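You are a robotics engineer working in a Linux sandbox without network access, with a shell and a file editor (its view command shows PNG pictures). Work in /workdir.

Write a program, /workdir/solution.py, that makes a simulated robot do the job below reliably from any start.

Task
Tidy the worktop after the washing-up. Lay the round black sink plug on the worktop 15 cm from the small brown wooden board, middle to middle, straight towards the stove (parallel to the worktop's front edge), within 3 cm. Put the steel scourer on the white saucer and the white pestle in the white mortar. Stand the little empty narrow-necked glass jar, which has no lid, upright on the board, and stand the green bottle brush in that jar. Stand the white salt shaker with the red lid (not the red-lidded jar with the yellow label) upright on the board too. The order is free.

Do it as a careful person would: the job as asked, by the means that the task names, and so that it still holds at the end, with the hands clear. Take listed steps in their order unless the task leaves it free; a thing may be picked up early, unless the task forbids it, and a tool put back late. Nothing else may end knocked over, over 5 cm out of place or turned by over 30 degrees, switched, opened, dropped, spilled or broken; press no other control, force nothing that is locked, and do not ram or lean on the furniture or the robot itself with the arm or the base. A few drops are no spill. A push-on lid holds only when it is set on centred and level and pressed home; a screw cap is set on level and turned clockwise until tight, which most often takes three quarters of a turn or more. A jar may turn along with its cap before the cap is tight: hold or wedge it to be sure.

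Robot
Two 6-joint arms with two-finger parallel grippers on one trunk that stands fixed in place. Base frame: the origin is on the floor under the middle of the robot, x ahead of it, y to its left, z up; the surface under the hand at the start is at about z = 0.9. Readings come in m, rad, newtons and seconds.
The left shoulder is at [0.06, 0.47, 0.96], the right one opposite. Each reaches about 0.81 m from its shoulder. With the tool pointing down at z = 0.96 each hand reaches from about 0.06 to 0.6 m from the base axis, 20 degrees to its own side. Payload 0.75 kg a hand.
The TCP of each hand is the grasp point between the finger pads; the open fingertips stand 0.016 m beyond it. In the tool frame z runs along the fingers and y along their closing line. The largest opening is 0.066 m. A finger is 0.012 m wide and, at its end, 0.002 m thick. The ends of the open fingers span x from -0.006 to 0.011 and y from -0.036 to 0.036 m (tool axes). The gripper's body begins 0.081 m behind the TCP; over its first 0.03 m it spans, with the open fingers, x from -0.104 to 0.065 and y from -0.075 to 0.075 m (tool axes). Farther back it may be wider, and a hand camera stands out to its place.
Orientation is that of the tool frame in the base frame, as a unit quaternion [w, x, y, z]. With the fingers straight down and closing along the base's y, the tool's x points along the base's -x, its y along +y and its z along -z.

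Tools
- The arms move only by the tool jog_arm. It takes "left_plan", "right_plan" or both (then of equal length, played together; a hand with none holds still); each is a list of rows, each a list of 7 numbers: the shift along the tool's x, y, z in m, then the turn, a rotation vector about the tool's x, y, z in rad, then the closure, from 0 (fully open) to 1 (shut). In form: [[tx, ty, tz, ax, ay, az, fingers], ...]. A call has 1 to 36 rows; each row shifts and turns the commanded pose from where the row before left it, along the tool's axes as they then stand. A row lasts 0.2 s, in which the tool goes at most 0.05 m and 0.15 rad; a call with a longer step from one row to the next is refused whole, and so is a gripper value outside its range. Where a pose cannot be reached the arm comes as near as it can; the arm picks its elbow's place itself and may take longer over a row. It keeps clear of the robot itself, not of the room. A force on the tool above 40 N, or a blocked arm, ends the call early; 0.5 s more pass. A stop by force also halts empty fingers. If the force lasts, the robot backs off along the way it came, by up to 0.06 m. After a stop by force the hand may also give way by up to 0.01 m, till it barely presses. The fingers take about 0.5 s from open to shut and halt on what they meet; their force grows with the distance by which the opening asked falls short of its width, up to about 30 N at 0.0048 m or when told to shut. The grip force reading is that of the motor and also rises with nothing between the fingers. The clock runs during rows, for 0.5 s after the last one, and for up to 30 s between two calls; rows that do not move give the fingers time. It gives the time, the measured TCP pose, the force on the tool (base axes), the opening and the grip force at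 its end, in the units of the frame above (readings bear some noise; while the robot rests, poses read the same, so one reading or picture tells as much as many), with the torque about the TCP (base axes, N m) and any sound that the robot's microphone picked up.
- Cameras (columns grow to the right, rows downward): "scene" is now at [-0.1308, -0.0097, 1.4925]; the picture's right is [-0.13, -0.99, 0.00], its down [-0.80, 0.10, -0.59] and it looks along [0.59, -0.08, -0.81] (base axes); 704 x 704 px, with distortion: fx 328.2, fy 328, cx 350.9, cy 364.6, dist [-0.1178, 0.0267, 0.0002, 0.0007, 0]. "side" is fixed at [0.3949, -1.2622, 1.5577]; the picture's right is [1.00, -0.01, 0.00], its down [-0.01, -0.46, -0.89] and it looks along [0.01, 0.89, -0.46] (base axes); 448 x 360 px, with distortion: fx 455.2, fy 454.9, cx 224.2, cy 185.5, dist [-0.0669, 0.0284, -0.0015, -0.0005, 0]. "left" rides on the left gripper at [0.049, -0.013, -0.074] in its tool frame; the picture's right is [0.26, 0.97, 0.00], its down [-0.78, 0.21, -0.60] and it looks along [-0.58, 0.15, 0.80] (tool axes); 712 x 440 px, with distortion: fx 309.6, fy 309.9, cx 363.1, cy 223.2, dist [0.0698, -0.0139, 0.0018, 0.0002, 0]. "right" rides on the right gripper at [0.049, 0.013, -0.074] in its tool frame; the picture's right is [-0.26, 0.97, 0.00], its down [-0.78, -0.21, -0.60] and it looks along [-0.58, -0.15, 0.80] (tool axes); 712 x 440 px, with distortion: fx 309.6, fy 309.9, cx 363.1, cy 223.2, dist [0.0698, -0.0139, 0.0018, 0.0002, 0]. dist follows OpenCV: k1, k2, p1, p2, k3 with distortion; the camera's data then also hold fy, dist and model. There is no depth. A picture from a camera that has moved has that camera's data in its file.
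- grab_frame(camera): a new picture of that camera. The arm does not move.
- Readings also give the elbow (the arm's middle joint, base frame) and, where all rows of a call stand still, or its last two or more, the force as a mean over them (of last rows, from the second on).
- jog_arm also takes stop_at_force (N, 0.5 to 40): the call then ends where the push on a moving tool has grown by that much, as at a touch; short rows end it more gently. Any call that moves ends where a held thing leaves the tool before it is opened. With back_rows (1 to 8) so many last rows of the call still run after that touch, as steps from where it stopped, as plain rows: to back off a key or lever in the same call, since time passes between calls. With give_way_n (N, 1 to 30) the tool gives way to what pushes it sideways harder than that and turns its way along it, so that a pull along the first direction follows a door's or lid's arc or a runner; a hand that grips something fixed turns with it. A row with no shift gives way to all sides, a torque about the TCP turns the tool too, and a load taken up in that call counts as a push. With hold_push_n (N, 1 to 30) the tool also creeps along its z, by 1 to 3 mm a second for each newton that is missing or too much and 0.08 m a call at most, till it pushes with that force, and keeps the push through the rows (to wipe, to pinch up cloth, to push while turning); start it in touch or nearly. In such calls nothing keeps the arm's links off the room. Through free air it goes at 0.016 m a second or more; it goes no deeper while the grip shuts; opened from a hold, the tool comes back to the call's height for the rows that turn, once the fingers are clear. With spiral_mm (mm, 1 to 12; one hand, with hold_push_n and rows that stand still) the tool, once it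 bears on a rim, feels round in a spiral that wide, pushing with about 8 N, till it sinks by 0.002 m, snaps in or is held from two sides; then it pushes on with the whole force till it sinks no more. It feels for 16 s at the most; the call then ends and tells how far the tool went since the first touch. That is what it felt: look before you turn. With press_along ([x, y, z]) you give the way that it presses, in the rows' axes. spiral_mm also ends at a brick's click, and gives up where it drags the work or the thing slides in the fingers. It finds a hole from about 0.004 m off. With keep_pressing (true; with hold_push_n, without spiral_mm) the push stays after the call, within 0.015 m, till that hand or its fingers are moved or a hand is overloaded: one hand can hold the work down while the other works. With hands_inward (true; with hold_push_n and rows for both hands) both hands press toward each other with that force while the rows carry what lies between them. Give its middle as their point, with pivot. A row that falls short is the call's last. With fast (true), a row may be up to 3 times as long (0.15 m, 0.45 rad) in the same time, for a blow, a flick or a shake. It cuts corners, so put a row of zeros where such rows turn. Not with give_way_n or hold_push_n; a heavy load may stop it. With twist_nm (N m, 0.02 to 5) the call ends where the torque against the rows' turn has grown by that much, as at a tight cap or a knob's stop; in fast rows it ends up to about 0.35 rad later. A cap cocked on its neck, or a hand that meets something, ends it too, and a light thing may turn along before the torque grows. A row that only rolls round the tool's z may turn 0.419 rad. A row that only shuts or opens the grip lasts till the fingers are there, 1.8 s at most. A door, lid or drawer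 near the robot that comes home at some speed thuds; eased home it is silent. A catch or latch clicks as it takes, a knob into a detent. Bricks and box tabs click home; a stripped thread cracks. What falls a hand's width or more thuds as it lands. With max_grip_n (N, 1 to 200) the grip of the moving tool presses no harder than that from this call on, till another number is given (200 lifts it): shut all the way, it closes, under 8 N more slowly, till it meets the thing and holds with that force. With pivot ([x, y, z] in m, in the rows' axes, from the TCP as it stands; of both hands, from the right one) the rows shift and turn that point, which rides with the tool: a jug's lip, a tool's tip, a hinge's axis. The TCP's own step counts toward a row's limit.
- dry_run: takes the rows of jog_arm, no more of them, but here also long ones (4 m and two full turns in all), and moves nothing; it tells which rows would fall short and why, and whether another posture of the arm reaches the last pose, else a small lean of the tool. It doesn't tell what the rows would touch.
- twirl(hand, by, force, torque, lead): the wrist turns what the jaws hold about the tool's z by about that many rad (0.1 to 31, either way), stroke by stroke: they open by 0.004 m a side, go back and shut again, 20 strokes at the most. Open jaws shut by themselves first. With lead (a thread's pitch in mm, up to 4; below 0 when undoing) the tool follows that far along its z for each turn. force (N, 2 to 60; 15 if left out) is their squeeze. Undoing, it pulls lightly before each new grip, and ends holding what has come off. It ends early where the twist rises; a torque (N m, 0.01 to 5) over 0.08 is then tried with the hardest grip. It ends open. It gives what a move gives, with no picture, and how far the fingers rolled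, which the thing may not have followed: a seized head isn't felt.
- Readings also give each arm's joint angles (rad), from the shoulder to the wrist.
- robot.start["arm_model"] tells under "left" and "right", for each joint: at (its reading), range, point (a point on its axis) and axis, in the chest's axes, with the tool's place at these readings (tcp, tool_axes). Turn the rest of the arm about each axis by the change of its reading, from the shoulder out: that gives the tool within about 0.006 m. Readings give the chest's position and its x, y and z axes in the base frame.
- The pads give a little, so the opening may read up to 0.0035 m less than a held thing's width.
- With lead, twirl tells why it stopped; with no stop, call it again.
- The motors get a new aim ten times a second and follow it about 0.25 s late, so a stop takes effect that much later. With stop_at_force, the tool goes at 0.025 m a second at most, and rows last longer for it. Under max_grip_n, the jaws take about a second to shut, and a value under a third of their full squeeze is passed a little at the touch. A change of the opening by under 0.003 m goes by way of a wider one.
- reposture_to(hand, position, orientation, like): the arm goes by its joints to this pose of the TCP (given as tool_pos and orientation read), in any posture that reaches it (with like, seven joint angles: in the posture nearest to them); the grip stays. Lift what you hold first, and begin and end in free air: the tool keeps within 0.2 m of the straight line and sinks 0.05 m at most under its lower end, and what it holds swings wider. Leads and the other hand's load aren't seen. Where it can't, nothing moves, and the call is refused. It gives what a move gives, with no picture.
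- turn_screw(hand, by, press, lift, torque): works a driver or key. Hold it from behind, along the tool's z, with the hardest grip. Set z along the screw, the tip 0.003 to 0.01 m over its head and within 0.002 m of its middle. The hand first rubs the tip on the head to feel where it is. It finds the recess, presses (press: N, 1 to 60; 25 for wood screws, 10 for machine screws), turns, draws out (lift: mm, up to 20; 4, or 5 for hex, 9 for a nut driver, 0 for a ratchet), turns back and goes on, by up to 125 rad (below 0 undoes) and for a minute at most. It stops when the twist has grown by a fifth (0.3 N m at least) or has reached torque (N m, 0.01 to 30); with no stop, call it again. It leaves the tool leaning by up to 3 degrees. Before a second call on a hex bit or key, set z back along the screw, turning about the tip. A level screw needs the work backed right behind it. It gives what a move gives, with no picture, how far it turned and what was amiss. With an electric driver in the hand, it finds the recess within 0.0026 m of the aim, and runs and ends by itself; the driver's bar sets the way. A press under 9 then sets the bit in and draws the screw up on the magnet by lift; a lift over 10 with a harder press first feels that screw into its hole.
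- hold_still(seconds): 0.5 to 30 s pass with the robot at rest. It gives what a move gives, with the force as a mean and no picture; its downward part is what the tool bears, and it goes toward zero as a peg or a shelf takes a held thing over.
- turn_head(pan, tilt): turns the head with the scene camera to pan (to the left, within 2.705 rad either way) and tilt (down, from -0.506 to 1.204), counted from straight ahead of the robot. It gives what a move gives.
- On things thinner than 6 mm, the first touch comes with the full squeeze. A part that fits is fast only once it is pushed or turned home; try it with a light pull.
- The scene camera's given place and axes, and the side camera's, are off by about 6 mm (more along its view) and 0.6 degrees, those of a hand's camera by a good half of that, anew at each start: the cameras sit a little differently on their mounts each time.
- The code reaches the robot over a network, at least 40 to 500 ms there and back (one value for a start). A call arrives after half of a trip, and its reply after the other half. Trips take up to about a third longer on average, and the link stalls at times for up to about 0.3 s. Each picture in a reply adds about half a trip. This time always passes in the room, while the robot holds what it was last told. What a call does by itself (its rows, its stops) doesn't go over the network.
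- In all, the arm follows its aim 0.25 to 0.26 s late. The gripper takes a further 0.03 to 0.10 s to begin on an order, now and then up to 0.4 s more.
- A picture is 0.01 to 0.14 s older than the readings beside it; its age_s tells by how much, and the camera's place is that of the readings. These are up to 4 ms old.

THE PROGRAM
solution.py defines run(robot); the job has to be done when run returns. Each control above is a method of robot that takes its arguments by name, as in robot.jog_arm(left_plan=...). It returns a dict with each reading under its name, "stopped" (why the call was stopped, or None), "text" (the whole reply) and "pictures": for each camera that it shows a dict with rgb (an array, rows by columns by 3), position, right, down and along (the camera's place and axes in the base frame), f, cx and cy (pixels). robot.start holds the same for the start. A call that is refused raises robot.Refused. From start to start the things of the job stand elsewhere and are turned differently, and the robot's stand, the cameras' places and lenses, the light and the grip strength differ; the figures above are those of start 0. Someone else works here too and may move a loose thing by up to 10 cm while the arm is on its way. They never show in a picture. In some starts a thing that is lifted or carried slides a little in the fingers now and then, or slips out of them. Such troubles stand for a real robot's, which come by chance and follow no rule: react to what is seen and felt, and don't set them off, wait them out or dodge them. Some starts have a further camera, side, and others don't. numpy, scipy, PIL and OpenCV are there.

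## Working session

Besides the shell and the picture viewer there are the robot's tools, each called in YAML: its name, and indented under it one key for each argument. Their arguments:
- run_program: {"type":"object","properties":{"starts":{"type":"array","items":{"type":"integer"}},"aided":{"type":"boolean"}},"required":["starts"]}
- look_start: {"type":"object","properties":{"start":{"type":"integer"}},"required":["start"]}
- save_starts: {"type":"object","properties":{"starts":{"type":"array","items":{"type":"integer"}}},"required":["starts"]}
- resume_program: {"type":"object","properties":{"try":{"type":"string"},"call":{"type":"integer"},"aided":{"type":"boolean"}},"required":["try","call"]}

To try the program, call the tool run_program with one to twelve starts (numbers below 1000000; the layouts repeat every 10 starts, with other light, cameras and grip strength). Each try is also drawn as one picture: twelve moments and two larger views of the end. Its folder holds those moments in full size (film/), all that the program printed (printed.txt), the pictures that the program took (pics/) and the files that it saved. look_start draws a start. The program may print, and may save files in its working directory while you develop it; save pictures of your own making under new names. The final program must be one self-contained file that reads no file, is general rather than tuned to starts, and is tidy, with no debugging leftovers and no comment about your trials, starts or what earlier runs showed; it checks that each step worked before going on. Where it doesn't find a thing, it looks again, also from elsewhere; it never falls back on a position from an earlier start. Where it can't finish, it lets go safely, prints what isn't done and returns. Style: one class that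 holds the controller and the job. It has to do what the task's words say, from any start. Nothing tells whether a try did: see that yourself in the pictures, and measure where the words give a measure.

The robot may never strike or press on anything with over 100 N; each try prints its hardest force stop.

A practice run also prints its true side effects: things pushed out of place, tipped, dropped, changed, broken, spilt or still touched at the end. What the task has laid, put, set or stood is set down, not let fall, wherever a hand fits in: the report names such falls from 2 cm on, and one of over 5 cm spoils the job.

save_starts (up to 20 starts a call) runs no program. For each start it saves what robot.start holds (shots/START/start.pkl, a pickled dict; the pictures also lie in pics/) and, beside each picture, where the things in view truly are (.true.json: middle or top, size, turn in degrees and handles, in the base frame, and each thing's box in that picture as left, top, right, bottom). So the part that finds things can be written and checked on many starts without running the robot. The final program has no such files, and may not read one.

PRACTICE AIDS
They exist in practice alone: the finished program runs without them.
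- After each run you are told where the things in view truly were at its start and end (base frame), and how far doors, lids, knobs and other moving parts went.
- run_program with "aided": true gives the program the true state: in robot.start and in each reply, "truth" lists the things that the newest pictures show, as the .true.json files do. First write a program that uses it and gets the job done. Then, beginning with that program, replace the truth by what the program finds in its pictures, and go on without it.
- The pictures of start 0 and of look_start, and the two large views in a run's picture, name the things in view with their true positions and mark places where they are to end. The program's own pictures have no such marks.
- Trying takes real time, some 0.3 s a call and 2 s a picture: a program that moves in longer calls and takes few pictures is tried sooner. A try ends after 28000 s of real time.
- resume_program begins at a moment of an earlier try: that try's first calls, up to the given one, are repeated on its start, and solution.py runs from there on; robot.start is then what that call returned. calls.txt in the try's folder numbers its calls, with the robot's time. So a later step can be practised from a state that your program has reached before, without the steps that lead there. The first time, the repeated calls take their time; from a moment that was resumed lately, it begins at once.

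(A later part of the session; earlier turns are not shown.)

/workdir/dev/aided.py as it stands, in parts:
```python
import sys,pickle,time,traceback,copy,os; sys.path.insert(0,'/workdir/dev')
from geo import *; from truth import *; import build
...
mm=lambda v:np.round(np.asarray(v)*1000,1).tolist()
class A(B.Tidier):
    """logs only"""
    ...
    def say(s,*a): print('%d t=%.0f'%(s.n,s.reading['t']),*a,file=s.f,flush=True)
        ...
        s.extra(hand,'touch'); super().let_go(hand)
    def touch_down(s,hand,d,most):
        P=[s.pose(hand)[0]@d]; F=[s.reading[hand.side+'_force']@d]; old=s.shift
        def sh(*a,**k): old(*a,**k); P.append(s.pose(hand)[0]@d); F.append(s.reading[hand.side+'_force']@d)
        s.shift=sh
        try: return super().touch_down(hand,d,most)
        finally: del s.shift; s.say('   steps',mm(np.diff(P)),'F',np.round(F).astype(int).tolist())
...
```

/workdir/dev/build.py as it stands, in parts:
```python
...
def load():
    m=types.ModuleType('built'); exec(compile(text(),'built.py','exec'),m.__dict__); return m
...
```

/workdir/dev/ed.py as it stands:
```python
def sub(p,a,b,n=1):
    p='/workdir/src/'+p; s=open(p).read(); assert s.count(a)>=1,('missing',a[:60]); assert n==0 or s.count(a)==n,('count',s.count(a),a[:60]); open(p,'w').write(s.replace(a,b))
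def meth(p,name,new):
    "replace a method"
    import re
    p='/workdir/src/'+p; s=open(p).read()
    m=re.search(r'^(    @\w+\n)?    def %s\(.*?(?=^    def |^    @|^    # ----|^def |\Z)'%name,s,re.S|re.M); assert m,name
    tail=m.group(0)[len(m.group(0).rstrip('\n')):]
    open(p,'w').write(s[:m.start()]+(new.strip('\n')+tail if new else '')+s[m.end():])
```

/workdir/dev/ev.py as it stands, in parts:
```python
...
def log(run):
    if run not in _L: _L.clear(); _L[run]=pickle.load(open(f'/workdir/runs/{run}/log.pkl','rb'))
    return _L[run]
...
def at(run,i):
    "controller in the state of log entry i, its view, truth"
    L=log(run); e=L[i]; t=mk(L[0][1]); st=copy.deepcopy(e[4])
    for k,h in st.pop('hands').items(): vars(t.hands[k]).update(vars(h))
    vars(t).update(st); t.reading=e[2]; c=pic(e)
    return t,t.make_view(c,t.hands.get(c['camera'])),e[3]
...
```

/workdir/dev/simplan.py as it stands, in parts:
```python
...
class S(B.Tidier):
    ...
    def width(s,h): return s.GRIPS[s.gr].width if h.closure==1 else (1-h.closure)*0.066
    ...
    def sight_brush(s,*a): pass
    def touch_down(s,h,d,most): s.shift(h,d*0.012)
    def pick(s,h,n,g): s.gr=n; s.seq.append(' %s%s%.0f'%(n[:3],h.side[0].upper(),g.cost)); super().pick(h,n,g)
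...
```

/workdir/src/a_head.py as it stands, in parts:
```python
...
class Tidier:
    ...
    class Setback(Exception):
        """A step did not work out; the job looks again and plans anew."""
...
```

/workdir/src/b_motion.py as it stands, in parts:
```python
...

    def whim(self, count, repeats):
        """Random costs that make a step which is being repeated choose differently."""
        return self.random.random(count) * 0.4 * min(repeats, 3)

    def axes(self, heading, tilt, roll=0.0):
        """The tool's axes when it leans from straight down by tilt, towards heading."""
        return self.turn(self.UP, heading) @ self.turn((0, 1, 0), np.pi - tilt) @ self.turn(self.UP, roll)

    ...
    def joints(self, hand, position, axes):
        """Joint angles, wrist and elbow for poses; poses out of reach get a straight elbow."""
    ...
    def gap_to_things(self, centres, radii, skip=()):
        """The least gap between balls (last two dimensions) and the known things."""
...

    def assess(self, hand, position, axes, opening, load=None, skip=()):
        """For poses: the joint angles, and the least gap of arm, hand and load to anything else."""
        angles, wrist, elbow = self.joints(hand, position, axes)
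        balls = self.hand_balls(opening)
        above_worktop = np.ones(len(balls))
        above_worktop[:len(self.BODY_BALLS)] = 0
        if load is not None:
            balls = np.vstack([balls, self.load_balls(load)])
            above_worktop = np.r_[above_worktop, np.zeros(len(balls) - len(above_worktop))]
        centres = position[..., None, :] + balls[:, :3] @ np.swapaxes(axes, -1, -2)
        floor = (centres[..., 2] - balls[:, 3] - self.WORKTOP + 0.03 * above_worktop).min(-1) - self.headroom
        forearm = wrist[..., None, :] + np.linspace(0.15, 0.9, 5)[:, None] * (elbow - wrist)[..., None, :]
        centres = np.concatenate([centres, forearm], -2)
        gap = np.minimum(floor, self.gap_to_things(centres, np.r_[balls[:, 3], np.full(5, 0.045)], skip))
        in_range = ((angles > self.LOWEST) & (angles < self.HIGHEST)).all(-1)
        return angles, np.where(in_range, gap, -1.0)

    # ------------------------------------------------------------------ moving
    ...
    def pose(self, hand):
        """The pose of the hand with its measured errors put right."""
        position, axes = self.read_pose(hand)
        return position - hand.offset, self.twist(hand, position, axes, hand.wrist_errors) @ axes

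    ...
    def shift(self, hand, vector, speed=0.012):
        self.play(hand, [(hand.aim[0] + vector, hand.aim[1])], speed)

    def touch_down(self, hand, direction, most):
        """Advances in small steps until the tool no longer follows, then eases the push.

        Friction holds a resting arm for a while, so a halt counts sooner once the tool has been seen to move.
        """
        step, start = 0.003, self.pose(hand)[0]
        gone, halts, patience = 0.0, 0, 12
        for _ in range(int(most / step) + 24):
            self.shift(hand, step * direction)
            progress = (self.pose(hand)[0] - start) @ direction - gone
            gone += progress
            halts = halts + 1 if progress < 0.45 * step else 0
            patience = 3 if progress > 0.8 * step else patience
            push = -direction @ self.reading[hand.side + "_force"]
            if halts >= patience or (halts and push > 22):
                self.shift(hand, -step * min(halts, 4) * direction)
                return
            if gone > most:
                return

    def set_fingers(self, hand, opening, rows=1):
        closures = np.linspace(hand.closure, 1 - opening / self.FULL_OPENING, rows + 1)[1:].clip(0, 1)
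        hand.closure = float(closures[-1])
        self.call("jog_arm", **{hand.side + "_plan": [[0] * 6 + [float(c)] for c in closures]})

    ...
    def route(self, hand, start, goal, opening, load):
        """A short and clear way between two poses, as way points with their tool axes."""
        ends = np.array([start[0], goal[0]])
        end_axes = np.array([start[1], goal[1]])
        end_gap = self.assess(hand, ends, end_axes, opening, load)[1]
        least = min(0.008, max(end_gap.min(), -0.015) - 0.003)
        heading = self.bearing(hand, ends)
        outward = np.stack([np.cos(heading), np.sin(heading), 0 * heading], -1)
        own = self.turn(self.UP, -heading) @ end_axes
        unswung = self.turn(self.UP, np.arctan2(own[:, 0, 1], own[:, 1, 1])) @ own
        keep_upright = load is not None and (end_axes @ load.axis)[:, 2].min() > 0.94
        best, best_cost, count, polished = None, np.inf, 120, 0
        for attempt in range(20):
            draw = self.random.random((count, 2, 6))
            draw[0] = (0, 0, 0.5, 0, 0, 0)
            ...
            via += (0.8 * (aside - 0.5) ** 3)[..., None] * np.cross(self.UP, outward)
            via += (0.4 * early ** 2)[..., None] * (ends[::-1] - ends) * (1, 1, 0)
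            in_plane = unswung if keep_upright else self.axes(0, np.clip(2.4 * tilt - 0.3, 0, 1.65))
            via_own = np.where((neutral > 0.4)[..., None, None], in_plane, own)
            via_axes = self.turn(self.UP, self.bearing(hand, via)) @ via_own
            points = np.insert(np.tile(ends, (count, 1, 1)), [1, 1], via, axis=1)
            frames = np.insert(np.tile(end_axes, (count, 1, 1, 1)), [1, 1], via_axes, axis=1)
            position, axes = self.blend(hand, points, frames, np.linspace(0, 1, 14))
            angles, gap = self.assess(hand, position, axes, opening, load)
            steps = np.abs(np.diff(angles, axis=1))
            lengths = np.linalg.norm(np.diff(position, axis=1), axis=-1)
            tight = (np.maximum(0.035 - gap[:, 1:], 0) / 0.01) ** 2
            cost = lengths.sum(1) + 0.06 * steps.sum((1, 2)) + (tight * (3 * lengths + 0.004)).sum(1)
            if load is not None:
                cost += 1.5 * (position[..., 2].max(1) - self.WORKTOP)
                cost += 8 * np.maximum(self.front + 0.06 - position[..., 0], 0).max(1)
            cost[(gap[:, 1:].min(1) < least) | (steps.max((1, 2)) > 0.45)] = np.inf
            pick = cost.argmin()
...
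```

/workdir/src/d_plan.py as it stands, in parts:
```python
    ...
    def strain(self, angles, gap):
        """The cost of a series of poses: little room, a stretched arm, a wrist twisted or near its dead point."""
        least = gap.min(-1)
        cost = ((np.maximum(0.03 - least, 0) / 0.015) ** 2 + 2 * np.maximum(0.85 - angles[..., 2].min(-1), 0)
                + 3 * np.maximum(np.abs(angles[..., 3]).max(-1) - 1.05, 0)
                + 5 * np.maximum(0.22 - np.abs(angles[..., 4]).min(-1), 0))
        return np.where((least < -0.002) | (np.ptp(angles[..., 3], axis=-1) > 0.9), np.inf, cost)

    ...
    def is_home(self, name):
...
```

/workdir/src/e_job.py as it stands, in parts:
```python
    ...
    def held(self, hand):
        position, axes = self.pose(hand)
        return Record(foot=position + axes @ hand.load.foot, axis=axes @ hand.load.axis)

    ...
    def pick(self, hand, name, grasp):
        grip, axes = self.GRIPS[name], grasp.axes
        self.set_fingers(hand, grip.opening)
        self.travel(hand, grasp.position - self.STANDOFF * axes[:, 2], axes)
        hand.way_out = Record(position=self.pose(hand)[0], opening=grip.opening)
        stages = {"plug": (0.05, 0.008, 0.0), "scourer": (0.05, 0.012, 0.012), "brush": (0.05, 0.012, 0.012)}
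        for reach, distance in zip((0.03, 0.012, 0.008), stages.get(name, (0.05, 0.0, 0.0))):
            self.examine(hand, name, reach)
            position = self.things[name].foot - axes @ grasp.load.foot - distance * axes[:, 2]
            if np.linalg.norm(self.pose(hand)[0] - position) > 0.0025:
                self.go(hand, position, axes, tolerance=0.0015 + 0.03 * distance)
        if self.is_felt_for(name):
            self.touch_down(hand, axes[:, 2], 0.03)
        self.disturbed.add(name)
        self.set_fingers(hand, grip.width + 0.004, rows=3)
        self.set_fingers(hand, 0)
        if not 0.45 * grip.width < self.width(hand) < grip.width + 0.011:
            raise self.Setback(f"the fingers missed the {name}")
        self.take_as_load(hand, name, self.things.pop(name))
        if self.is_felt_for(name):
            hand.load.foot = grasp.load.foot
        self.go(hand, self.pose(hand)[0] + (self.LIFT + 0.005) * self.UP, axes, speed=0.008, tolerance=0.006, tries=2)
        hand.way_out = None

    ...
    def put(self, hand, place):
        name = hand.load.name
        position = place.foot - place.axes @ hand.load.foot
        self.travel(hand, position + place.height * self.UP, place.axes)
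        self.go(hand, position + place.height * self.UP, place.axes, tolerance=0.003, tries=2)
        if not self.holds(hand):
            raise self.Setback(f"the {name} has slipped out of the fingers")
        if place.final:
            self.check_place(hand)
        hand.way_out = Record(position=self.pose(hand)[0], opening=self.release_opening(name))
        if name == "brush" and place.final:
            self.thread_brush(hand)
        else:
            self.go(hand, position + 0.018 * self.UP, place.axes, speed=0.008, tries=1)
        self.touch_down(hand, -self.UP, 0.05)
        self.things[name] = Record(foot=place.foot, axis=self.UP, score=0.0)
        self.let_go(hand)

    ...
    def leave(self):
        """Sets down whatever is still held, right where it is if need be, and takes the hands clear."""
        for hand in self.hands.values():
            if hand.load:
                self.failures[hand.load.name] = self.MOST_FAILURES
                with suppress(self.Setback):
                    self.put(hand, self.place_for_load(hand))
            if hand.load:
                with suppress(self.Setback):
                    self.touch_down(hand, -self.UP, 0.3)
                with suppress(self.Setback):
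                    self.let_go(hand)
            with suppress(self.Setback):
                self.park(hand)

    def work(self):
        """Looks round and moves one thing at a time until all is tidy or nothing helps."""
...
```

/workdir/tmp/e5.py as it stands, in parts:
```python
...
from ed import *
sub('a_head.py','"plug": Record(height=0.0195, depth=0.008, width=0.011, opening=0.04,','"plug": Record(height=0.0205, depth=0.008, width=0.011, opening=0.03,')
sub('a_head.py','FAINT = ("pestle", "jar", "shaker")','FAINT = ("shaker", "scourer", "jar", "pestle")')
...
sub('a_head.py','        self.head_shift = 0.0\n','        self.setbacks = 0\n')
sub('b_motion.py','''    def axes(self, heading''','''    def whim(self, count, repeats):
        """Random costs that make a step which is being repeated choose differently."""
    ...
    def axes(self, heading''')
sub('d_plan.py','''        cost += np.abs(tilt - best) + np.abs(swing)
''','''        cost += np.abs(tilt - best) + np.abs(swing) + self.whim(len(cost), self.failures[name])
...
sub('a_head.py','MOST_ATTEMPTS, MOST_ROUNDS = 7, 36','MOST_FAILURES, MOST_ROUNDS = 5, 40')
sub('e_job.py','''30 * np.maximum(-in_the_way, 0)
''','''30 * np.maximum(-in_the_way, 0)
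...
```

```bash
cd /workdir/dev; cat > /tmp/e.py <<'E'
import sys; sys.path.insert(0,'/workdir/dev')
from ed import *
sub('a_head.py','''    def assess(self, hand, position, axes, opening, load=None, skip=()):
''','''    def overreach(self, angles):
        """How far the joints are beyond their ranges."""
        return np.maximum(self.LOWEST - angles, angles - self.HIGHEST)

    def assess(self, hand, position, axes, opening, load=None, skip=(), slack=0.0):
''') if 'def assess' in open('/workdir/src/a_head.py').read() else sub('b_motion.py','''    def assess(self, hand, position, axes, opening, load=None, skip=()):
''','''    def overreach(self, angles):
        """How far the joints are beyond their ranges."""
        return np.maximum(self.LOWEST - angles, angles - self.HIGHEST)

    def assess(self, hand, position, axes, opening, load=None, skip=(), slack=0.0):
''')
sub('b_motion.py','''        in_range = ((angles > self.LOWEST) & (angles < self.HIGHEST)).all(-1)
        return angles, np.where(in_range, gap, -1.0)
''','''        return angles, np.where((self.overreach(angles) < slack).all(-1), gap, -1.0)
''')
sub('b_motion.py','''        end_gap = self.assess(hand, ends, end_axes, opening, load)[1]
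        least = min(0.008, max(end_gap.min(), -0.015) - 0.003)
''','''        slack = np.maximum(self.overreach(self.joints(hand, ends, end_axes)[0]).max(0) + 0.04, 0)
        end_gap = self.assess(hand, ends, end_axes, opening, load, slack=slack)[1]
        least = min(0.008, end_gap.min() - 0.003) - self.leeway()
''')
sub('b_motion.py','angles, gap = self.assess(hand, position, axes, opening, load)\n','angles, gap = self.assess(hand, position, axes, opening, load, slack=slack)\n')
meth('b_motion.py','touch_down','''
    def touch_down(self, hand, direction, least, most):
        """Advances in small steps until the tool no longer follows, then eases the push.

        Friction holds a resting arm for a while, so a halt counts sooner once the tool has been seen to move
        and has gone the least way at which a touch is expected.
        """
        step, start = 0.003, self.pose(hand)[0]
        gone, halts, moving = 0.0, 0, False
        for _ in range(int(most / step) + 24):
            self.shift(hand, step * direction)
            progress = (self.pose(hand)[0] - start) @ direction - gone
            gone += progress
            halts = halts + 1 if progress < 0.45 * step else 0
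            moving = moving or progress > 0.8 * step
            push = -direction @ self.reading[hand.side + "_force"]
            if halts >= (12 if not moving else 7 if gone < least else 4) or (halts and push > 22):
                self.shift(hand, -step * min(halts, 4) * direction)
                return
            if gone > most:
                return
''')
sub('e_job.py','self.touch_down(hand, axes[:, 2], 0.03)','self.touch_down(hand, axes[:, 2], 0.0, 0.03)')
sub('e_job.py','self.touch_down(hand, -self.UP, 0.05)','self.touch_down(hand, -self.UP, self.held(hand).foot[2] - place.foot[2] - 0.011, 0.05)')
sub('e_job.py','self.touch_down(hand, -self.UP, 0.3)','self.touch_down(hand, -self.UP, 0.0, 0.3)')
f='a_head.py' if 'def whim' in open('/workdir/src/a_head.py').read() else 'b_motion.py'
sub(f,'''    def axes(self, heading''','''    def leeway(self):
        """How much closer to things a step may come after it has failed."""
        return 0.0015 * min(self.failures[self.busy_with], 4)

    def axes(self, heading''')
sub('d_plan.py','(least < -0.002)','(least < -0.002 - self.leeway())')
E
python3 /tmp/e.py; sed -i 's/def touch_down(s,hand,d,most):/def touch_down(s,hand,d,*most):/; s/super().touch_down(hand,d,most)/super().touch_down(hand,d,*most)/' aided.py; sed -i 's/def touch_down(s,h,d,most)/def touch_down(s,h,d,*most)/' simplan.py
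cat > t33.py <<'E'
# things that moved while no hand was at them
from ev import *
for f in sorted(glob.glob('/workdir/runs/%s/log.pkl'%sys.argv[1])):
    L=pickle.load(open(f,'rb')); last={}
    for i,e in enumerate(L):
        for n,t in e[3].items():
            c=t.get('centre')
            if c is None: continue
            if n in last and np.linalg.norm(np.array(c)-last[n])>.012 and not (NAMES.get(e[0].split()[-1],'?') in n and e[0].split()[0]!='examine'): print(f[14:26],i,e[0],n,((np.array(c)-last[n])*1000).round())
            last[n]=np.array(c)
E
python3 t33.py '01*' | grep -v "lid \|soap" | head -30; ./lg.sh ../runs/011_start15 200 | grep -A12 "PUT pestle" | head -16; sed -n '/^12[5-9] /p' ../runs/011_start15/calls.txt | cut -c1-200
```

```text
127 PUT pestle True cost 0.1 [686.1,419.1,912.0]
128 STOP jog_arm stopped in row 12 (left hand): the held thing left the tool; the commanded pose is now the measured one
128 SETBACK the left arm was stopped: stopped in row 12 (left hand): the held thing left the tool; the commanded pose is now the measured one
130 #30 stock 1 boa:0.76[2,2] spi:0.53 sau:0.60[2,-1] mor:0.64[17,4] bru:0.96[-1,0] sha:0.56[10,-1] jar:0.48[10,1] sco*:0.36[14,6] plu*:0.99[-1,0] pes:0.49[14,1]
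130 PICK pestle left tilt 1.10 cost 0.4 [586.1,191.7,909.5]
133 #31  examine pestle 0.84 err [12,1,-5] in tool [-10.7,4.2,110.0]
136 #32  examine pestle 0.80 err [11,2,-3] in tool [-0.6,-2.5,55.7]
139 #33  examine pestle 0.77 err [11,1,-3] in tool [-0.2,-0.6,6.9]
144 #34   picked width 0.0181 truth [0.512,0.197,0.931] 93 err [9,2,-4]
144 PUT pestle True cost 0.2 [686.1,419.0,912.0]
159    steps [3.0,2.7,2.6,2.5,3.8,2.7,0.2,0.3,0.1,-0.1] F [-4,-5,-4,-4,-3,-5,-5,-5,-6,-8,-4]
160 #36   touch width 0.0181 truth [0.675,0.414,0.975] 3 err [14,3,2]
164 #37   placed width 0.0589 truth [0.671,0.413,0.974] 0 err 
166 #38 stock 1 boa:0.76[2,2] spi:0.53 sau:0.60[5,1] mor:0.61[17,4] bru:0.95[-1,0] sha:0.57[10,-1] jar:0.44[10,1] sco*:0.37[-6,-7] plu*:0.99[-1,0] pes*:0.58[15,6]
166 PICK shaker left tilt 0.90 cost 0.8 [701.0,138.1,900.0]
169 #39  examine shaker 0.64 err [10,0,1] in tool [-0.3,5.0,95.9]
125 170.3 s jog_arm
126 171.2 s jog_arm
127 171.3 s grab_frame
128 174.9 s jog_arm
129 178.6 s jog_arm
```

```bash
cd /workdir/dev; cat >> aided.py <<'E'

class Faulty(A):
    """practice only: drops loads and falsifies remembered places, to exercise the recovery"""
    def __init__(s,robot,seed):
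        s.rng=np.random.default_rng(seed); r=s.rng; kind=seed//1000
        s.drop=set(r.choice(s.ORDER,3,replace=False)) if kind%2 else set()
        s.move=set(r.choice(s.ORDER,4,replace=False)) if not kind%2 else set()
        s.movehost=set(r.choice(s.ORDER,3,replace=False)) if not kind%2 else set()
        if kind==3: s.drop={'jar','shaker','brush'}
        s.carry=None; super().__init__(robot); s.say('FAULTS',s.drop,s.move,s.movehost)
    def falsify(s,n):
        th=s.things[n]
        for _ in range(300):
            a=s.rng.uniform(0,6.28); m=s.rng.uniform(.03,.1)*np.array([np.cos(a),np.sin(a),0]); f=th.foot+m
            r=.075 if n=='board' else np.max(s.PROFILES[n],axis=0)[0]
            P=f+(np.linspace(0,.19,8)[:,None]*th.axis if n=='brush' else 0*m[None])+.005*UP
            if s.gap_to_things(P[None],r,[n]+['board']*(n=='jar'))[0]>.005 and s.front+r<P[:,0].min() and P[:,0].max()<s.front+.44-r:
                th.foot=f; s.say('FAULT belief of',n,mm(m)); return True
    def next_plan(s,names):
        p=super().next_plan(names)
        if p is None: return p
        return s.spoil(p) or p
    def spoil(s,p):
        n=p.name; host=s.HOSTS.get(n,'board'); k=None
        if n in s.move: s.move.discard(n); k=n
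        elif n in s.movehost and not any(s.is_home(o) for o in s.ORDER if o!='plug' and s.HOSTS.get(o,'board')==host): s.movehost.discard(n); k=host
        if k:
            was=s.things[k].foot
            if s.falsify(k):
                q=super().plan_for(n)
                if q: return q
                s.things[k].foot=was
    def plan_for(s,n):
        p=super().plan_for(n); s.movehost.discard('brush')
        return (s.spoil(p) or p) if p and n=='brush' else p
    def put(s,hand,place):
        if hand.load.name in s.drop: s.drop.discard(hand.load.name); s.carry=s.rng.uniform(.05,1)
        super().put(hand,place)
    def play(s,hand,poses,speed,**o):
        if s.carry is None or not hand.load: return super().play(hand,poses,speed,**o)
        k=max(1,int(s.carry*len(poses))); s.carry=None; super().play(hand,poses[:k],speed,**o)
        s.say('FAULT drop',hand.load.name,mm(s.held(hand).foot)); s.set_fingers(hand,.066); s.set_fingers(hand,0); raise s.Setback('let fall for practice')
def run(robot):
    seed=int(os.getcwd().split('start')[-1].split('_')[0]); a=Faulty(robot,seed) if 1000<=seed<10000 else A(robot); init=a.Setback.__init__
    def loud(e,m): a.say('SETBACK',m); init(e,m)
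    a.Setback.__init__=loud
    try: a.work()
    except Exception: a.say(traceback.format_exc()); print('CRASH')
    finally: a.say('END cpu %.0f'%time.process_time()); pickle.dump(a.log,open('log.pkl','wb'))
E
cat sm.py; python3 simplan.py 3 10 14; python3 - <<'E'
import sys; sys.path.insert(0,'/workdir/dev')
from ev import *
t,v,T=at('012_start100',71); h=t.hands['right']
print(t.route(h,t.pose(h),(h.shoulder+(0.22,0,0.25),t.axes(0,.25)),t.width(h),None)[0].round(3))
import aided
E
```

```text
import sys,re,glob
# one line per pick: examine scores, last in-tool, width, put
for d in sys.argv[1:]:
    print(d); line=''
    for l in open(d+'/dev.txt'):
        l=l.rstrip(); w=l.split()
        if len(w)<3: print('   ',l); continue
        if w[2]=='PICK':
            if line: print(line)
            line='  %s %s %s t%s c%s'%(w[0],w[3],w[4][0],w[6],w[8])
        elif ' examine ' in l:
            m=re.search(r'#(\d+) +examine \w+ (\S+) err (.*) in tool \[(.*)\]',l); e=m[3].replace(' ',''); line+=' |%s%s'%(m[2][1:],e)
            last=[round(float(x)) for x in m[4].split(',')]; line=re.sub(r' <.*?>','',line)+' <%s #%s>'%(str(last).replace(' ','')[1:-1],m[1])
        elif ' picked ' in l: m=re.search(r'width (\S+) truth \[.*\] (\d+) err',l); line+=' w%.0f/%s'%(1000*float(m[1]),m[2])
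        elif w[2]=='PUT': line+=' PUT'+('' if w[4]=='True' else '(relay)')+' c'+w[6]
        elif w[2]=='steps': line+=' n%d,%d'%(l.split('F')[0].count(','),-min(eval(l.split('F')[1])))
        elif ' touch ' in l or ' placed ' in l: m=re.search(r'truth \[.*?, .*?, (.*?)\] (\d+) err(.*)',l); line+=' z%.0f/%s'%(1000*float(m[1])-900,m[2])+m[3].replace(' ','')
        elif ' sight ' in l: line+=' s'
        elif w[2] in('SETBACK','STOP','SOUND') or 'Error' in l: line+='\n      '+l[:170]
    print(line)
10 scourer [ 51. -21.]  scoL1+0 pluR0+0 pesR2>0 pesL0+0 shaR0+0 jarR0+0 bruR1+1~ | 12s 
11 saucer [ -8. -56.]  scoL0+0 pluR0+0 pesL0+0 shaL0+0 jarL0+0 bruR1+1~ | 9s 
12 jar [-37. -50.]  scoL0+0 pluR0+0 pesL0+0 jarR0+0 shaR2+2 bruR1+1~ | 10s 
13 jar [-36. -54.]  scoL0+0 pluL0+0 pesL0+0 jarL0+0 shaL4+1 bruR1+1~ | 9s 
[[ 0.279 -0.255  1.015]
 [ 0.279 -0.28   1.055]
 [ 0.28  -0.449  1.21 ]
 [ 0.28  -0.47   1.21 ]]
```

```bash
cd /workdir; sed -i "s/elif w\[2\] in('SETBACK','STOP','SOUND')/elif w[2] in('SETBACK','SOUND','FAULT')/" dev/sm.py
```

```text
(no output)
```

run_program:
  starts: [1001,1004,3006,3008,2003,2005,2009,2000]
  aided: true

```text
start 1001: the program ran to its end; ended at 597 s after 385 calls; force stops 1, the hardest at 40 N; side effects: none; picture: runs/013_start1001/film.png
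truly, at the start (base frame, m): sink plug middle [0.308, 0.097, 0.912], turned -31.0 degrees; worktop beside the sink top [0.39, 0.03, 0.9], turned -90.0 degrees; steel scourer middle [0.425, 0.099, 0.915], turned 157.0 degrees; saucer middle [0.346, 0.289, 0.91], turned -43.0 degrees; pestle middle [0.532, 0.221, 0.962], turned 48.0 degrees; mortar middle [0.554, 0.373, 0.933], turned -146.0 degrees; bottle brush jar middle [0.636, 0.105, 0.946], turned 83.0 degrees; small wooden board middle [0.399, -0.079, 0.906], turned -90.0 degrees; bottle brush middle [0.339, -0.34, 0.907], turned 0.0 degrees; soap bottle top [0.636, 0.105, 0.905], turned 83.0 degrees; salt shaker middle [0.541, 0.1, 0.956], turned -80.0 degrees; kettle lid middle [0.475, -0.439, 1.143], turned to -0.0 degrees (shut 0.0, open 82.0); electric kettle middle [0.457, -0.462, 1.036], turned -128.0 degrees; kettle switch middle [0.408, -0.524, 0.938], turned to -0.0 degrees (shut 0.0, open 14.0); big saucepan lid middle [0.398, -0.624, 0.926], turned 91.0 degrees; salt shaker lid middle [0.541, 0.1, 1.004], turned -80.0 degrees
truly, at the end (base frame, m): sink plug middle [0.403, -0.226, 0.912], turned -62.0 degrees; worktop beside the sink top [0.39, 0.03, 0.9], turned -90.0 degrees; steel scourer middle [0.334, 0.297, 0.92], turned 171.0 degrees; saucer middle [0.344, 0.296, 0.91], turned -42.0 degrees; pestle middle [0.54, 0.371, 0.954], turned 83.0 degrees; mortar middle [0.554, 0.373, 0.933], turned -146.0 degrees; bottle brush jar middle [0.349, -0.087, 0.958], turned 57.0 degrees; small wooden board middle [0.398, -0.078, 0.906], turned -90.0 degrees; bottle brush middle [0.344, -0.087, 1.012], turned 155.0 degrees; soap bottle top [0.349, -0.087, 0.917], turned 57.0 degrees; salt shaker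 middle [0.439, -0.101, 0.968], turned -100.0 degrees; kettle lid middle [0.475, -0.439, 1.143], turned to -0.0 degrees (shut 0.0, open 82.0); electric kettle middle [0.457, -0.462, 1.036], turned -128.0 degrees; kettle switch middle [0.408, -0.524, 0.938], turned to -0.0 degrees (shut 0.0, open 14.0); big saucepan lid middle [0.398, -0.624, 0.926], turned 91.0 degrees; kettle base middle [0.478, -0.435, 0.911], turned -128.0 degrees
truly, parts that move: kettle lid turns from 0 (shut) to 82 (open) degrees: -0 at the start, -0 to -0 on the way, -0 at the end; kettle switch turns from 0 (shut) to 14 (open) degrees: -0 at the start, -0 to -0 on the way, -0 at the end; toaster cancel button slides from 0 (shut) to 4 (open) mm: -0 at the start, -0 to -0 on the way, -0 at the end
Setback: let fall for practice.
Setback: let fall for practice.
Setback: let fall for practice.
Setback: the pestle has been moved.
Setback: the left arm was stopped: stopped in row 1 (left hand): the force on the tool passed its limit at 40 N (the readings are from after the stop); the commanded pose is now the measured one.
Setback: the fingers missed the pestle.
Not done: pestle.

start 1004: the program ran to its end; ended at 547 s after 361 calls; force stops 3, the hardest at 46 N; side effects: soap bottle tipped; picture: runs/013_start1004/film.png
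truly, at the start (base frame, m): sink plug middle [0.38, -0.033, 0.912], turned 0.0 degrees; worktop beside the sink top [0.44, -0.12, 0.9], turned -90.0 degrees; steel scourer middle [0.478, 0.049, 0.915], turned -89.0 degrees; saucer middle [0.378, 0.175, 0.91], turned -86.0 degrees; pestle middle [0.467, -0.076, 0.962], turned -168.0 degrees; mortar middle [0.665, 0.226, 0.933], turned -38.0 degrees; bottle brush jar middle [0.598, -0.124, 0.946], turned -78.0 degrees; small wooden board middle [0.413, -0.184, 0.906], turned -90.0 degrees; bottle brush middle [0.389, -0.49, 0.907], turned 0.0 degrees; soap bottle top [0.598, -0.124, 0.905], turned -78.0 degrees; salt shaker middle [0.681, -0.103, 0.956], turned -120.0 degrees; salt shaker lid middle [0.681, -0.103, 1.004], turned -120.0 degrees; kettle lid middle [0.525, -0.589, 1.143], turned to -0.0 degrees (shut 0.0, open 82.0)
truly, at the end (base frame, m): sink plug middle [0.4, -0.33, 0.912], turned -37.0 degrees; steel scourer middle [0.364, 0.18, 0.92], turned -54.0 degrees; saucer middle [0.37, 0.174, 0.91], turned -88.0 degrees; pestle middle [0.664, 0.077, 0.914], turned -116.0 degrees; mortar middle [0.665, 0.226, 0.933], turned -38.0 degrees; bottle brush jar middle [0.383, -0.154, 0.933], turned -42.0 degrees; small wooden board middle [0.395, -0.186, 0.906], turned -84.0 degrees; bottle brush middle [0.389, -0.49, 0.907], turned 0.0 degrees; soap bottle top [0.411, -0.124, 0.933], turned -42.0 degrees; salt shaker middle [0.445, -0.196, 0.968], turned -101.0 degrees; kettle lid middle [0.525, -0.589, 1.143], turned to -0.0 degrees (shut 0.0, open 82.0); electric kettle middle [0.507, -0.612, 1.036], turned -128.0 degrees; kettle switch middle [0.458, -0.674, 0.938], turned to -0.0 degrees (shut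 0.0, open 14.0); salt shaker lid middle [0.445, -0.196, 1.016], turned -101.0 degrees; kettle base middle [0.528, -0.585, 0.911], turned -128.0 degrees; big saucepan lid middle [0.448, -0.774, 0.926], turned 91.0 degrees
truly, parts that move: kettle lid turns from 0 (shut) to 82 (open) degrees: -0 at the start, -0 to -0 on the way, -0 at the end; kettle switch turns from 0 (shut) to 14 (open) degrees: -0 at the start, -0 to -0 on the way, -0 at the end; tap spout turns from -62 (shut) to 45 (open) degrees: -0 at the start, -0 to -0 on the way, -0 at the end
Setback: let fall for practice.
Setback: let fall for practice.
Setback: the right arm was stopped: stopped in row 3 (right hand): the force on the tool passed its limit at 40 N (the readings are from after the stop); the commanded pose is now the measured one.
Setback: there is no clear way for the right arm.
Setback: there is no clear way for the right arm.
Setback: there is no clear way for the right arm.
Setback: there is no clear way for the right arm.
Setback: there is no clear way for the right arm.
Setback: the left arm was stopped: stopped in row 1 (left hand): the force on the tool passed its limit at 43 N (the readings are from after the stop); the commanded pose is now the measured one.
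Setback: the fingers missed the pestle.
Not done: pestle, jar, brush.

start 3006: the program ran to its end; ended at 543 s after 369 calls; force stops 0; side effects: none; picture: runs/013_start3006/film.png
truly, at the start (base frame, m): sink plug middle [0.371, 0.159, 0.912], turned 116.0 degrees; worktop beside the sink top [0.39, 0.03, 0.9], turned -90.0 degrees; steel scourer middle [0.4, 0.072, 0.915], turned 157.0 degrees; saucer middle [0.386, 0.341, 0.91], turned 174.0 degrees; pestle middle [0.505, 0.073, 0.962], turned -68.0 degrees; mortar middle [0.602, 0.281, 0.933], turned -33.0 degrees; bottle brush jar middle [0.568, -0.116, 0.946], turned 41.0 degrees; small wooden board middle [0.408, -0.079, 0.906], turned -90.0 degrees; bottle brush middle [0.339, -0.34, 0.907], turned 0.0 degrees; soap bottle top [0.568, -0.116, 0.905], turned 41.0 degrees; salt shaker middle [0.645, 0.093, 0.956], turned 9.0 degrees; salt shaker lid middle [0.645, 0.093, 1.004], turned 9.0 degrees; kettle lid middle [0.475, -0.439, 1.143], turned to -0.0 degrees (shut 0.0, open 82.0); electric kettle middle [0.457, -0.462, 1.036], turned -128.0 degrees
truly, at the end (base frame, m): sink plug middle [0.418, -0.22, 0.912], turned 87.0 degrees; worktop beside the sink top [0.39, 0.03, 0.9], turned -90.0 degrees; steel scourer middle [0.37, 0.329, 0.92], turned 177.0 degrees; saucer middle [0.38, 0.337, 0.91], turned 170.0 degrees; pestle middle [0.598, 0.269, 0.974], turned -44.0 degrees; mortar middle [0.602, 0.281, 0.933], turned -33.0 degrees; bottle brush jar middle [0.368, -0.073, 0.958], turned 36.0 degrees; small wooden board middle [0.407, -0.08, 0.906], turned -90.0 degrees; bottle brush middle [0.364, -0.077, 1.012], turned -39.0 degrees; soap bottle top [0.368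, -0.073, 0.917], turned 36.0 degrees; salt shaker middle [0.457, -0.066, 0.968], turned -159.0 degrees; kettle lid middle [0.475, -0.439, 1.143], turned to -0.0 degrees (shut 0.0, open 82.0); electric kettle middle [0.457, -0.462, 1.036], turned -128.0 degrees; kettle switch middle [0.408, -0.524, 0.938], turned to -0.0 degrees (shut 0.0, open 14.0); big saucepan lid middle [0.398, -0.624, 0.926], turned 91.0 degrees; kettle base middle [0.478, -0.435, 0.911], turned -128.0 degrees
truly, parts that move: kettle lid turns from 0 (shut) to 82 (open) degrees: -0 at the start, -0 to -0 on the way, -0 at the end; kettle switch turns from 0 (shut) to 14 (open) degrees: -0 at the start, -0 to -0 on the way, -0 at the end; toaster cancel button slides from 0 (shut) to 4 (open) mm: -0 at the start, -0 to -0 on the way, -0 at the end
Setback: the saucer has been moved.
Setback: let fall for practice.
Setback: let fall for practice.
Setback: let fall for practice.
The worktop is tidy.

start 3008: the program ran to its end; ended at 536 s after 324 calls; force stops 0; side effects: none; picture: runs/013_start3008/film.png
truly, at the start (base frame, m): sink plug middle [0.329, 0.078, 0.912], turned 178.0 degrees; worktop beside the sink top [0.39, 0.03, 0.9], turned -90.0 degrees; steel scourer middle [0.512, 0.144, 0.915], turned -97.0 degrees; saucer middle [0.359, 0.291, 0.91], turned -23.0 degrees; pestle middle [0.432, 0.024, 0.962], turned 174.0 degrees; mortar middle [0.648, 0.34, 0.933], turned -100.0 degrees; bottle brush jar middle [0.534, -0.042, 0.946], turned 135.0 degrees; small wooden board middle [0.406, -0.098, 0.906], turned -90.0 degrees; bottle brush middle [0.339, -0.34, 0.907], turned 0.0 degrees; soap bottle top [0.534, -0.042, 0.905], turned 135.0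 degrees; salt shaker middle [0.652, 0.122, 0.956], turned 43.0 degrees; kettle lid middle [0.475, -0.439, 1.143], turned to -0.0 degrees (shut 0.0, open 82.0); salt shaker lid middle [0.652, 0.122, 1.004], turned 43.0 degrees; electric kettle middle [0.457, -0.462, 1.036], turned -128.0 degrees
truly, at the end (base frame, m): sink plug middle [0.407, -0.25, 0.912], turned 158.0 degrees; worktop beside the sink top [0.39, 0.03, 0.9], turned -90.0 degrees; steel scourer middle [0.34, 0.298, 0.919], turned -85.0 degrees; saucer middle [0.353, 0.291, 0.91], turned -24.0 degrees; pestle middle [0.644, 0.326, 0.954], turned -69.0 degrees; mortar middle [0.648, 0.34, 0.933], turned -101.0 degrees; bottle brush jar middle [0.36, -0.084, 0.958], turned 132.0 degrees; small wooden board middle [0.406, -0.098, 0.906], turned -90.0 degrees; bottle brush middle [0.361, -0.089, 1.012], turned -178.0 degrees; soap bottle top [0.36, -0.084, 0.917], turned 132.0 degrees; salt shaker middle [0.436, -0.099, 0.968], turned 13.0 degrees; kettle lid middle [0.475, -0.439, 1.143], turned to -0.0 degrees (shut 0.0, open 82.0); electric kettle middle [0.457, -0.462, 1.036], turned -128.0 degrees; kettle switch middle [0.408, -0.524, 0.938], turned to -0.0 degrees (shut 0.0, open 14.0); big saucepan lid middle [0.398, -0.624, 0.926], turned 91.0 degrees; kettle base middle [0.478, -0.435, 0.911], turned -128.0 degrees
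truly, parts that move: kettle lid turns from 0 (shut) to 82 (open) degrees: -0 at the start, -0 to -0 on the way, -0 at the end; kettle switch turns from 0 (shut) to 14 (open) degrees: -0 at the start, -0 to -0 on the way, -0 at the end
Setback: let fall for practice.
Setback: the left arm did not arrive.
Setback: let fall for practice.
Setback: let fall for practice.
The worktop is tidy.

start 2003: the program ran to its end; ended at 675 s after 497 calls; force stops 0; side effects: none; picture: runs/013_start2003/film.png
truly, at the start (base frame, m): sink plug middle [0.353, 0.221, 0.912], turned -104.0 degrees; worktop beside the sink top [0.44, 0.18, 0.9], turned -90.0 degrees; steel scourer middle [0.465, 0.223, 0.915], turned -158.0 degrees; saucer middle [0.42, 0.472, 0.91], turned -177.0 degrees; pestle middle [0.551, 0.215, 0.962], turned -13.0 degrees; mortar middle [0.639, 0.422, 0.933], turned -46.0 degrees; bottle brush jar middle [0.659, 0.175, 0.946], turned 6.0 degrees; small wooden board middle [0.442, 0.103, 0.906], turned -90.0 degrees; bottle brush middle [0.389, -0.19, 0.907], turned 0.0 degrees; soap bottle top [0.659, 0.175, 0.905], turned 6.0 degrees; salt shaker middle [0.743, 0.234, 0.956], turned 93.0 degrees; big saucepan lid middle [0.448, -0.474, 0.926], turned 91.0 degrees; kettle lid middle [0.525, -0.289, 1.143], turned to -0.0 degrees (shut 0.0, open 82.0); kettle switch middle [0.458, -0.374, 0.938], turned to -0.0 degrees (shut 0.0, open 14.0); electric kettle middle [0.507, -0.312, 1.036], turned -128.0 degrees; browning dial middle [0.61, -0.428, 0.952], turned to 0.0 degrees (shut 0.0, open 270.0)
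truly, at the end (base frame, m): sink plug middle [0.48, -0.04, 0.912], turned -110.0 degrees; worktop beside the sink top [0.44, 0.18, 0.9], turned -90.0 degrees; steel scourer middle [0.414, 0.478, 0.92], turned -124.0 degrees; saucer middle [0.417, 0.477, 0.91], turned -175.0 degrees; pestle middle [0.635, 0.418, 0.974], turned 10.0 degrees; mortar middle [0.639, 0.422, 0.933], turned -46.0 degrees; bottle brush jar middle [0.417, 0.097, 0.958], turned 147.0 degrees; small wooden board middle [0.474, 0.108, 0.906], turned -88.0 degrees; bottle brush middle [0.423, 0.098, 1.01], turned 156.0 degrees; soap bottle top [0.417, 0.097, 0.917], turned 147.0 degrees; salt shaker middle [0.517, 0.12, 0.968], turned 39.0 degrees; kettle lid middle [0.525, -0.289, 1.143], turned to -0.0 degrees (shut 0.0, open 82.0); big saucepan lid middle [0.448, -0.474, 0.926], turned 91.0 degrees; kettle switch middle [0.458, -0.374, 0.938], turned to -0.0 degrees (shut 0.0, open 14.0); electric kettle middle [0.507, -0.312, 1.036], turned -128.0 degrees; browning dial middle [0.61, -0.428, 0.952], turned to 0.0 degrees (shut 0.0, open 270.0)
truly, parts that move: kettle lid turns from 0 (shut) to 82 (open) degrees: -0 at the start, -0 to -0 on the way, -0 at the end; kettle switch turns from 0 (shut) to 14 (open) degrees: -0 at the start, -0 to -0 on the way, -0 at the end; browning dial turns from 0 (shut) to 270 (open) degrees: 0 at the start, 0 to 0 on the way, 0 at the end
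Setback: the board has been moved.
Setback: the brush has been moved.
Not done: brush.

start 2005: the program ran to its end; ended at 511 s after 342 calls; force stops 0; side effects: none; picture: runs/013_start2005/film.png
truly, at the start (base frame, m): sink plug middle [0.358, 0.172, 0.912], turned -125.0 degrees; worktop beside the sink top [0.44, 0.13, 0.9], turned -90.0 degrees; steel scourer middle [0.472, 0.19, 0.915], turned -79.0 degrees; saucer middle [0.392, 0.378, 0.91], turned -148.0 degrees; pestle middle [0.569, 0.135, 0.962], turned 132.0 degrees; mortar middle [0.669, 0.415, 0.933], turned 172.0 degrees; bottle brush jar middle [0.596, 0.251, 0.946], turned -91.0 degrees; small wooden board middle [0.422, 0.051, 0.906], turned -90.0 degrees; bottle brush middle [0.389, -0.24, 0.907], turned 0.0 degrees; soap bottle top [0.596, 0.251, 0.905], turned -91.0 degrees; salt shaker middle [0.691, 0.139, 0.956], turned -23.0 degrees; kettle lid middle [0.525, -0.339, 1.143], turned to -0.0 degrees (shut 0.0, open 82.0); big saucepan lid middle [0.448, -0.524, 0.926], turned 91.0 degrees; kettle switch middle [0.458, -0.424, 0.938], turned to -0.0 degrees (shut 0.0, open 14.0); electric kettle middle [0.507, -0.362, 1.036], turned -128.0 degrees; kettle base middle [0.528, -0.335, 0.911], turned -128.0 degrees
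truly, at the end (base frame, m): sink plug middle [0.425, -0.099, 0.912], turned -150.0 degrees; worktop beside the sink top [0.44, 0.13, 0.9], turned -90.0 degrees; steel scourer middle [0.389, 0.378, 0.92], turned -79.0 degrees; saucer middle [0.391, 0.378, 0.91], turned -149.0 degrees; pestle middle [0.666, 0.412, 0.974], turned 157.0 degrees; mortar middle [0.669, 0.415, 0.933], turned 172.0 degrees; bottle brush jar middle [0.376, 0.036, 0.958], turned -117.0 degrees; small wooden board middle [0.421, 0.052, 0.906], turned -90.0 degrees; bottle brush middle [0.38, 0.034, 1.012], turned 136.0 degrees; soap bottle top [0.376, 0.036, 0.917], turned -117.0 degrees; salt shaker middle [0.449, 0.064, 0.968], turned -81.0 degrees; kettle lid middle [0.525, -0.339, 1.143], turned to -0.0 degrees (shut 0.0, open 82.0); big saucepan lid middle [0.448, -0.524, 0.926], turned 91.0 degrees; kettle switch middle [0.458, -0.424, 0.938], turned to -0.0 degrees (shut 0.0, open 14.0); electric kettle middle [0.507, -0.362, 1.036], turned -128.0 degrees; kettle base middle [0.528, -0.335, 0.911], turned -128.0 degrees
truly, parts that move: kettle lid turns from 0 (shut) to 82 (open) degrees: -0 at the start, -0 to -0 on the way, -0 at the end; kettle switch turns from 0 (shut) to 14 (open) degrees: -0 at the start, -0 to -0 on the way, -0 at the end
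Setback: the pestle has been moved.
Setback: the jar has been moved.
Setback: the brush has been moved.
The worktop is tidy.

start 2009: the program ran to its end; ended at 652 s after 455 calls; force stops 0; side effects: none; picture: runs/013_start2009/film.png
truly, at the start (base frame, m): sink plug middle [0.339, 0.092, 0.912], turned 74.0 degrees; worktop beside the sink top [0.39, 0.03, 0.9], turned -90.0 degrees; steel scourer middle [0.456, 0.125, 0.915], turned -86.0 degrees; saucer middle [0.342, 0.283, 0.91], turned 84.0 degrees; pestle middle [0.549, 0.14, 0.962], turned 64.0 degrees; mortar middle [0.525, 0.388, 0.933], turned 173.0 degrees; bottle brush jar middle [0.554, -0.126, 0.946], turned 179.0 degrees; small wooden board middle [0.354, -0.05, 0.906], turned -90.0 degrees; bottle brush middle [0.339, -0.34, 0.907], turned 0.0 degrees; soap bottle top [0.554, -0.126, 0.905], turned 179.0 degrees; salt shaker middle [0.659, 0.108, 0.956], turned 157.0 degrees; kettle lid middle [0.475, -0.439, 1.143], turned to -0.0 degrees (shut 0.0, open 82.0); salt shaker lid middle [0.659, 0.108, 1.004], turned 157.0 degrees; electric kettle middle [0.457, -0.462, 1.036], turned -128.0 degrees
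truly, at the end (base frame, m): sink plug middle [0.339, -0.21, 0.912], turned 69.0 degrees; worktop beside the sink top [0.39, 0.03, 0.9], turned -90.0 degrees; steel scourer middle [0.329, 0.281, 0.92], turned -78.0 degrees; saucer middle [0.338, 0.281, 0.91], turned 84.0 degrees; pestle middle [0.512, 0.4, 0.954], turned 70.0 degrees; mortar middle [0.528, 0.399, 0.933], turned 171.0 degrees; bottle brush jar middle [0.292, -0.072, 0.958], turned -156.0 degrees; small wooden board middle [0.338, -0.058, 0.906], turned -90.0 degrees; bottle brush middle [0.29, -0.077, 1.012], turned 140.0 degrees; soap bottle top [0.292, -0.072, 0.917], turned -156.0 degrees; salt shaker middle [0.375, -0.064, 0.968], turned 36.0 degrees; kettle lid middle [0.475, -0.439, 1.143], turned to -0.0 degrees (shut 0.0, open 82.0); electric kettle middle [0.457, -0.462, 1.036], turned -128.0 degrees; kettle switch middle [0.408, -0.524, 0.938], turned to -0.0 degrees (shut 0.0, open 14.0); big saucepan lid middle [0.398, -0.624, 0.926], turned 91.0 degrees; kettle base middle [0.478, -0.435, 0.911], turned -128.0 degrees
truly, parts that move: kettle lid turns from 0 (shut) to 82 (open) degrees: -0 at the start, -0 to -0 on the way, -0 at the end; kettle switch turns from 0 (shut) to 14 (open) degrees: -0 at the start, -0 to -0 on the way, -0 at the end
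Setback: the board has been moved.
Setback: the pestle has been moved.
Setback: the mortar has been moved.
Setback: the shaker has been moved.
Setback: the left arm did not arrive.
Setback: the left arm did not arrive.
The worktop is tidy.

start 2000: the program ran to its end; ended at 539 s after 356 calls; force stops 0; side effects: none; picture: runs/013_start2000/film.png
truly, at the start (base frame, m): sink plug middle [0.306, 0.024, 0.912], turned -10.0 degrees; worktop beside the sink top [0.39, -0.07, 0.9], turned -90.0 degrees; steel scourer middle [0.462, -0.029, 0.915], turned 158.0 degrees; saucer middle [0.361, 0.176, 0.91], turned -157.0 degrees; pestle middle [0.594, -0.138, 0.962], turned -110.0 degrees; mortar middle [0.567, 0.239, 0.933], turned 128.0 degrees; bottle brush jar middle [0.645, -0.201, 0.946], turned -115.0 degrees; small wooden board middle [0.398, -0.204, 0.906], turned -90.0 degrees; bottle brush middle [0.339, -0.44, 0.907], turned 0.0 degrees; soap bottle top [0.645, -0.201, 0.905], turned -115.0 degrees; salt shaker middle [0.595, -0.079, 0.956], turned -88.0 degrees; salt shaker lid middle [0.595, -0.079, 1.004], turned -88.0 degrees; kettle lid middle [0.475, -0.539, 1.143], turned to -0.0 degrees (shut 0.0, open 82.0); electric kettle middle [0.457, -0.562, 1.036], turned -128.0 degrees; pint glass middle [0.505, 0.575, 0.804], turned -90.0 degrees; garlic jar lid middle [0.713, -0.087, 1.014], turned -92.0 degrees
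truly, at the end (base frame, m): sink plug middle [0.398, -0.348, 0.912], turned -36.0 degrees; worktop beside the sink top [0.39, -0.07, 0.9], turned -90.0 degrees; steel scourer middle [0.351, 0.192, 0.92], turned 163.0 degrees; saucer middle [0.36, 0.18, 0.91], turned -155.0 degrees; pestle middle [0.554, 0.244, 0.954], turned 102.0 degrees; mortar middle [0.567, 0.239, 0.933], turned 128.0 degrees; bottle brush jar middle [0.644, -0.203, 0.946], turned -116.0 degrees; small wooden board middle [0.398, -0.204, 0.906], turned -90.0 degrees; bottle brush middle [0.339, -0.44, 0.907], turned 0.0 degrees; soap bottle top [0.644, -0.203, 0.905], turned -116.0 degrees; salt shaker middle [0.394, -0.206, 0.968], turned -77.0 degrees; kettle lid middle [0.475, -0.539, 1.143], turned to -0.0 degrees (shut 0.0, open 82.0); electric kettle middle [0.457, -0.562, 1.036], turned -128.0 degrees; salt shaker lid middle [0.394, -0.206, 1.016], turned -77.0 degrees; kettle switch middle [0.408, -0.624, 0.938], turned to -0.0 degrees (shut 0.0, open 14.0); kettle base middle [0.478, -0.535, 0.911], turned -128.0 degrees
truly, parts that move: kettle lid turns from 0 (shut) to 82 (open) degrees: -0 at the start, -0 to -0 on the way, -0 at the end; kettle switch turns from 0 (shut) to 14 (open) degrees: -0 at the start, -0 to -0 on the way, -0 at the end
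Setback: the plug is not where it was.
Setback: the shaker is not where it was.
Not done: jar, brush.
```

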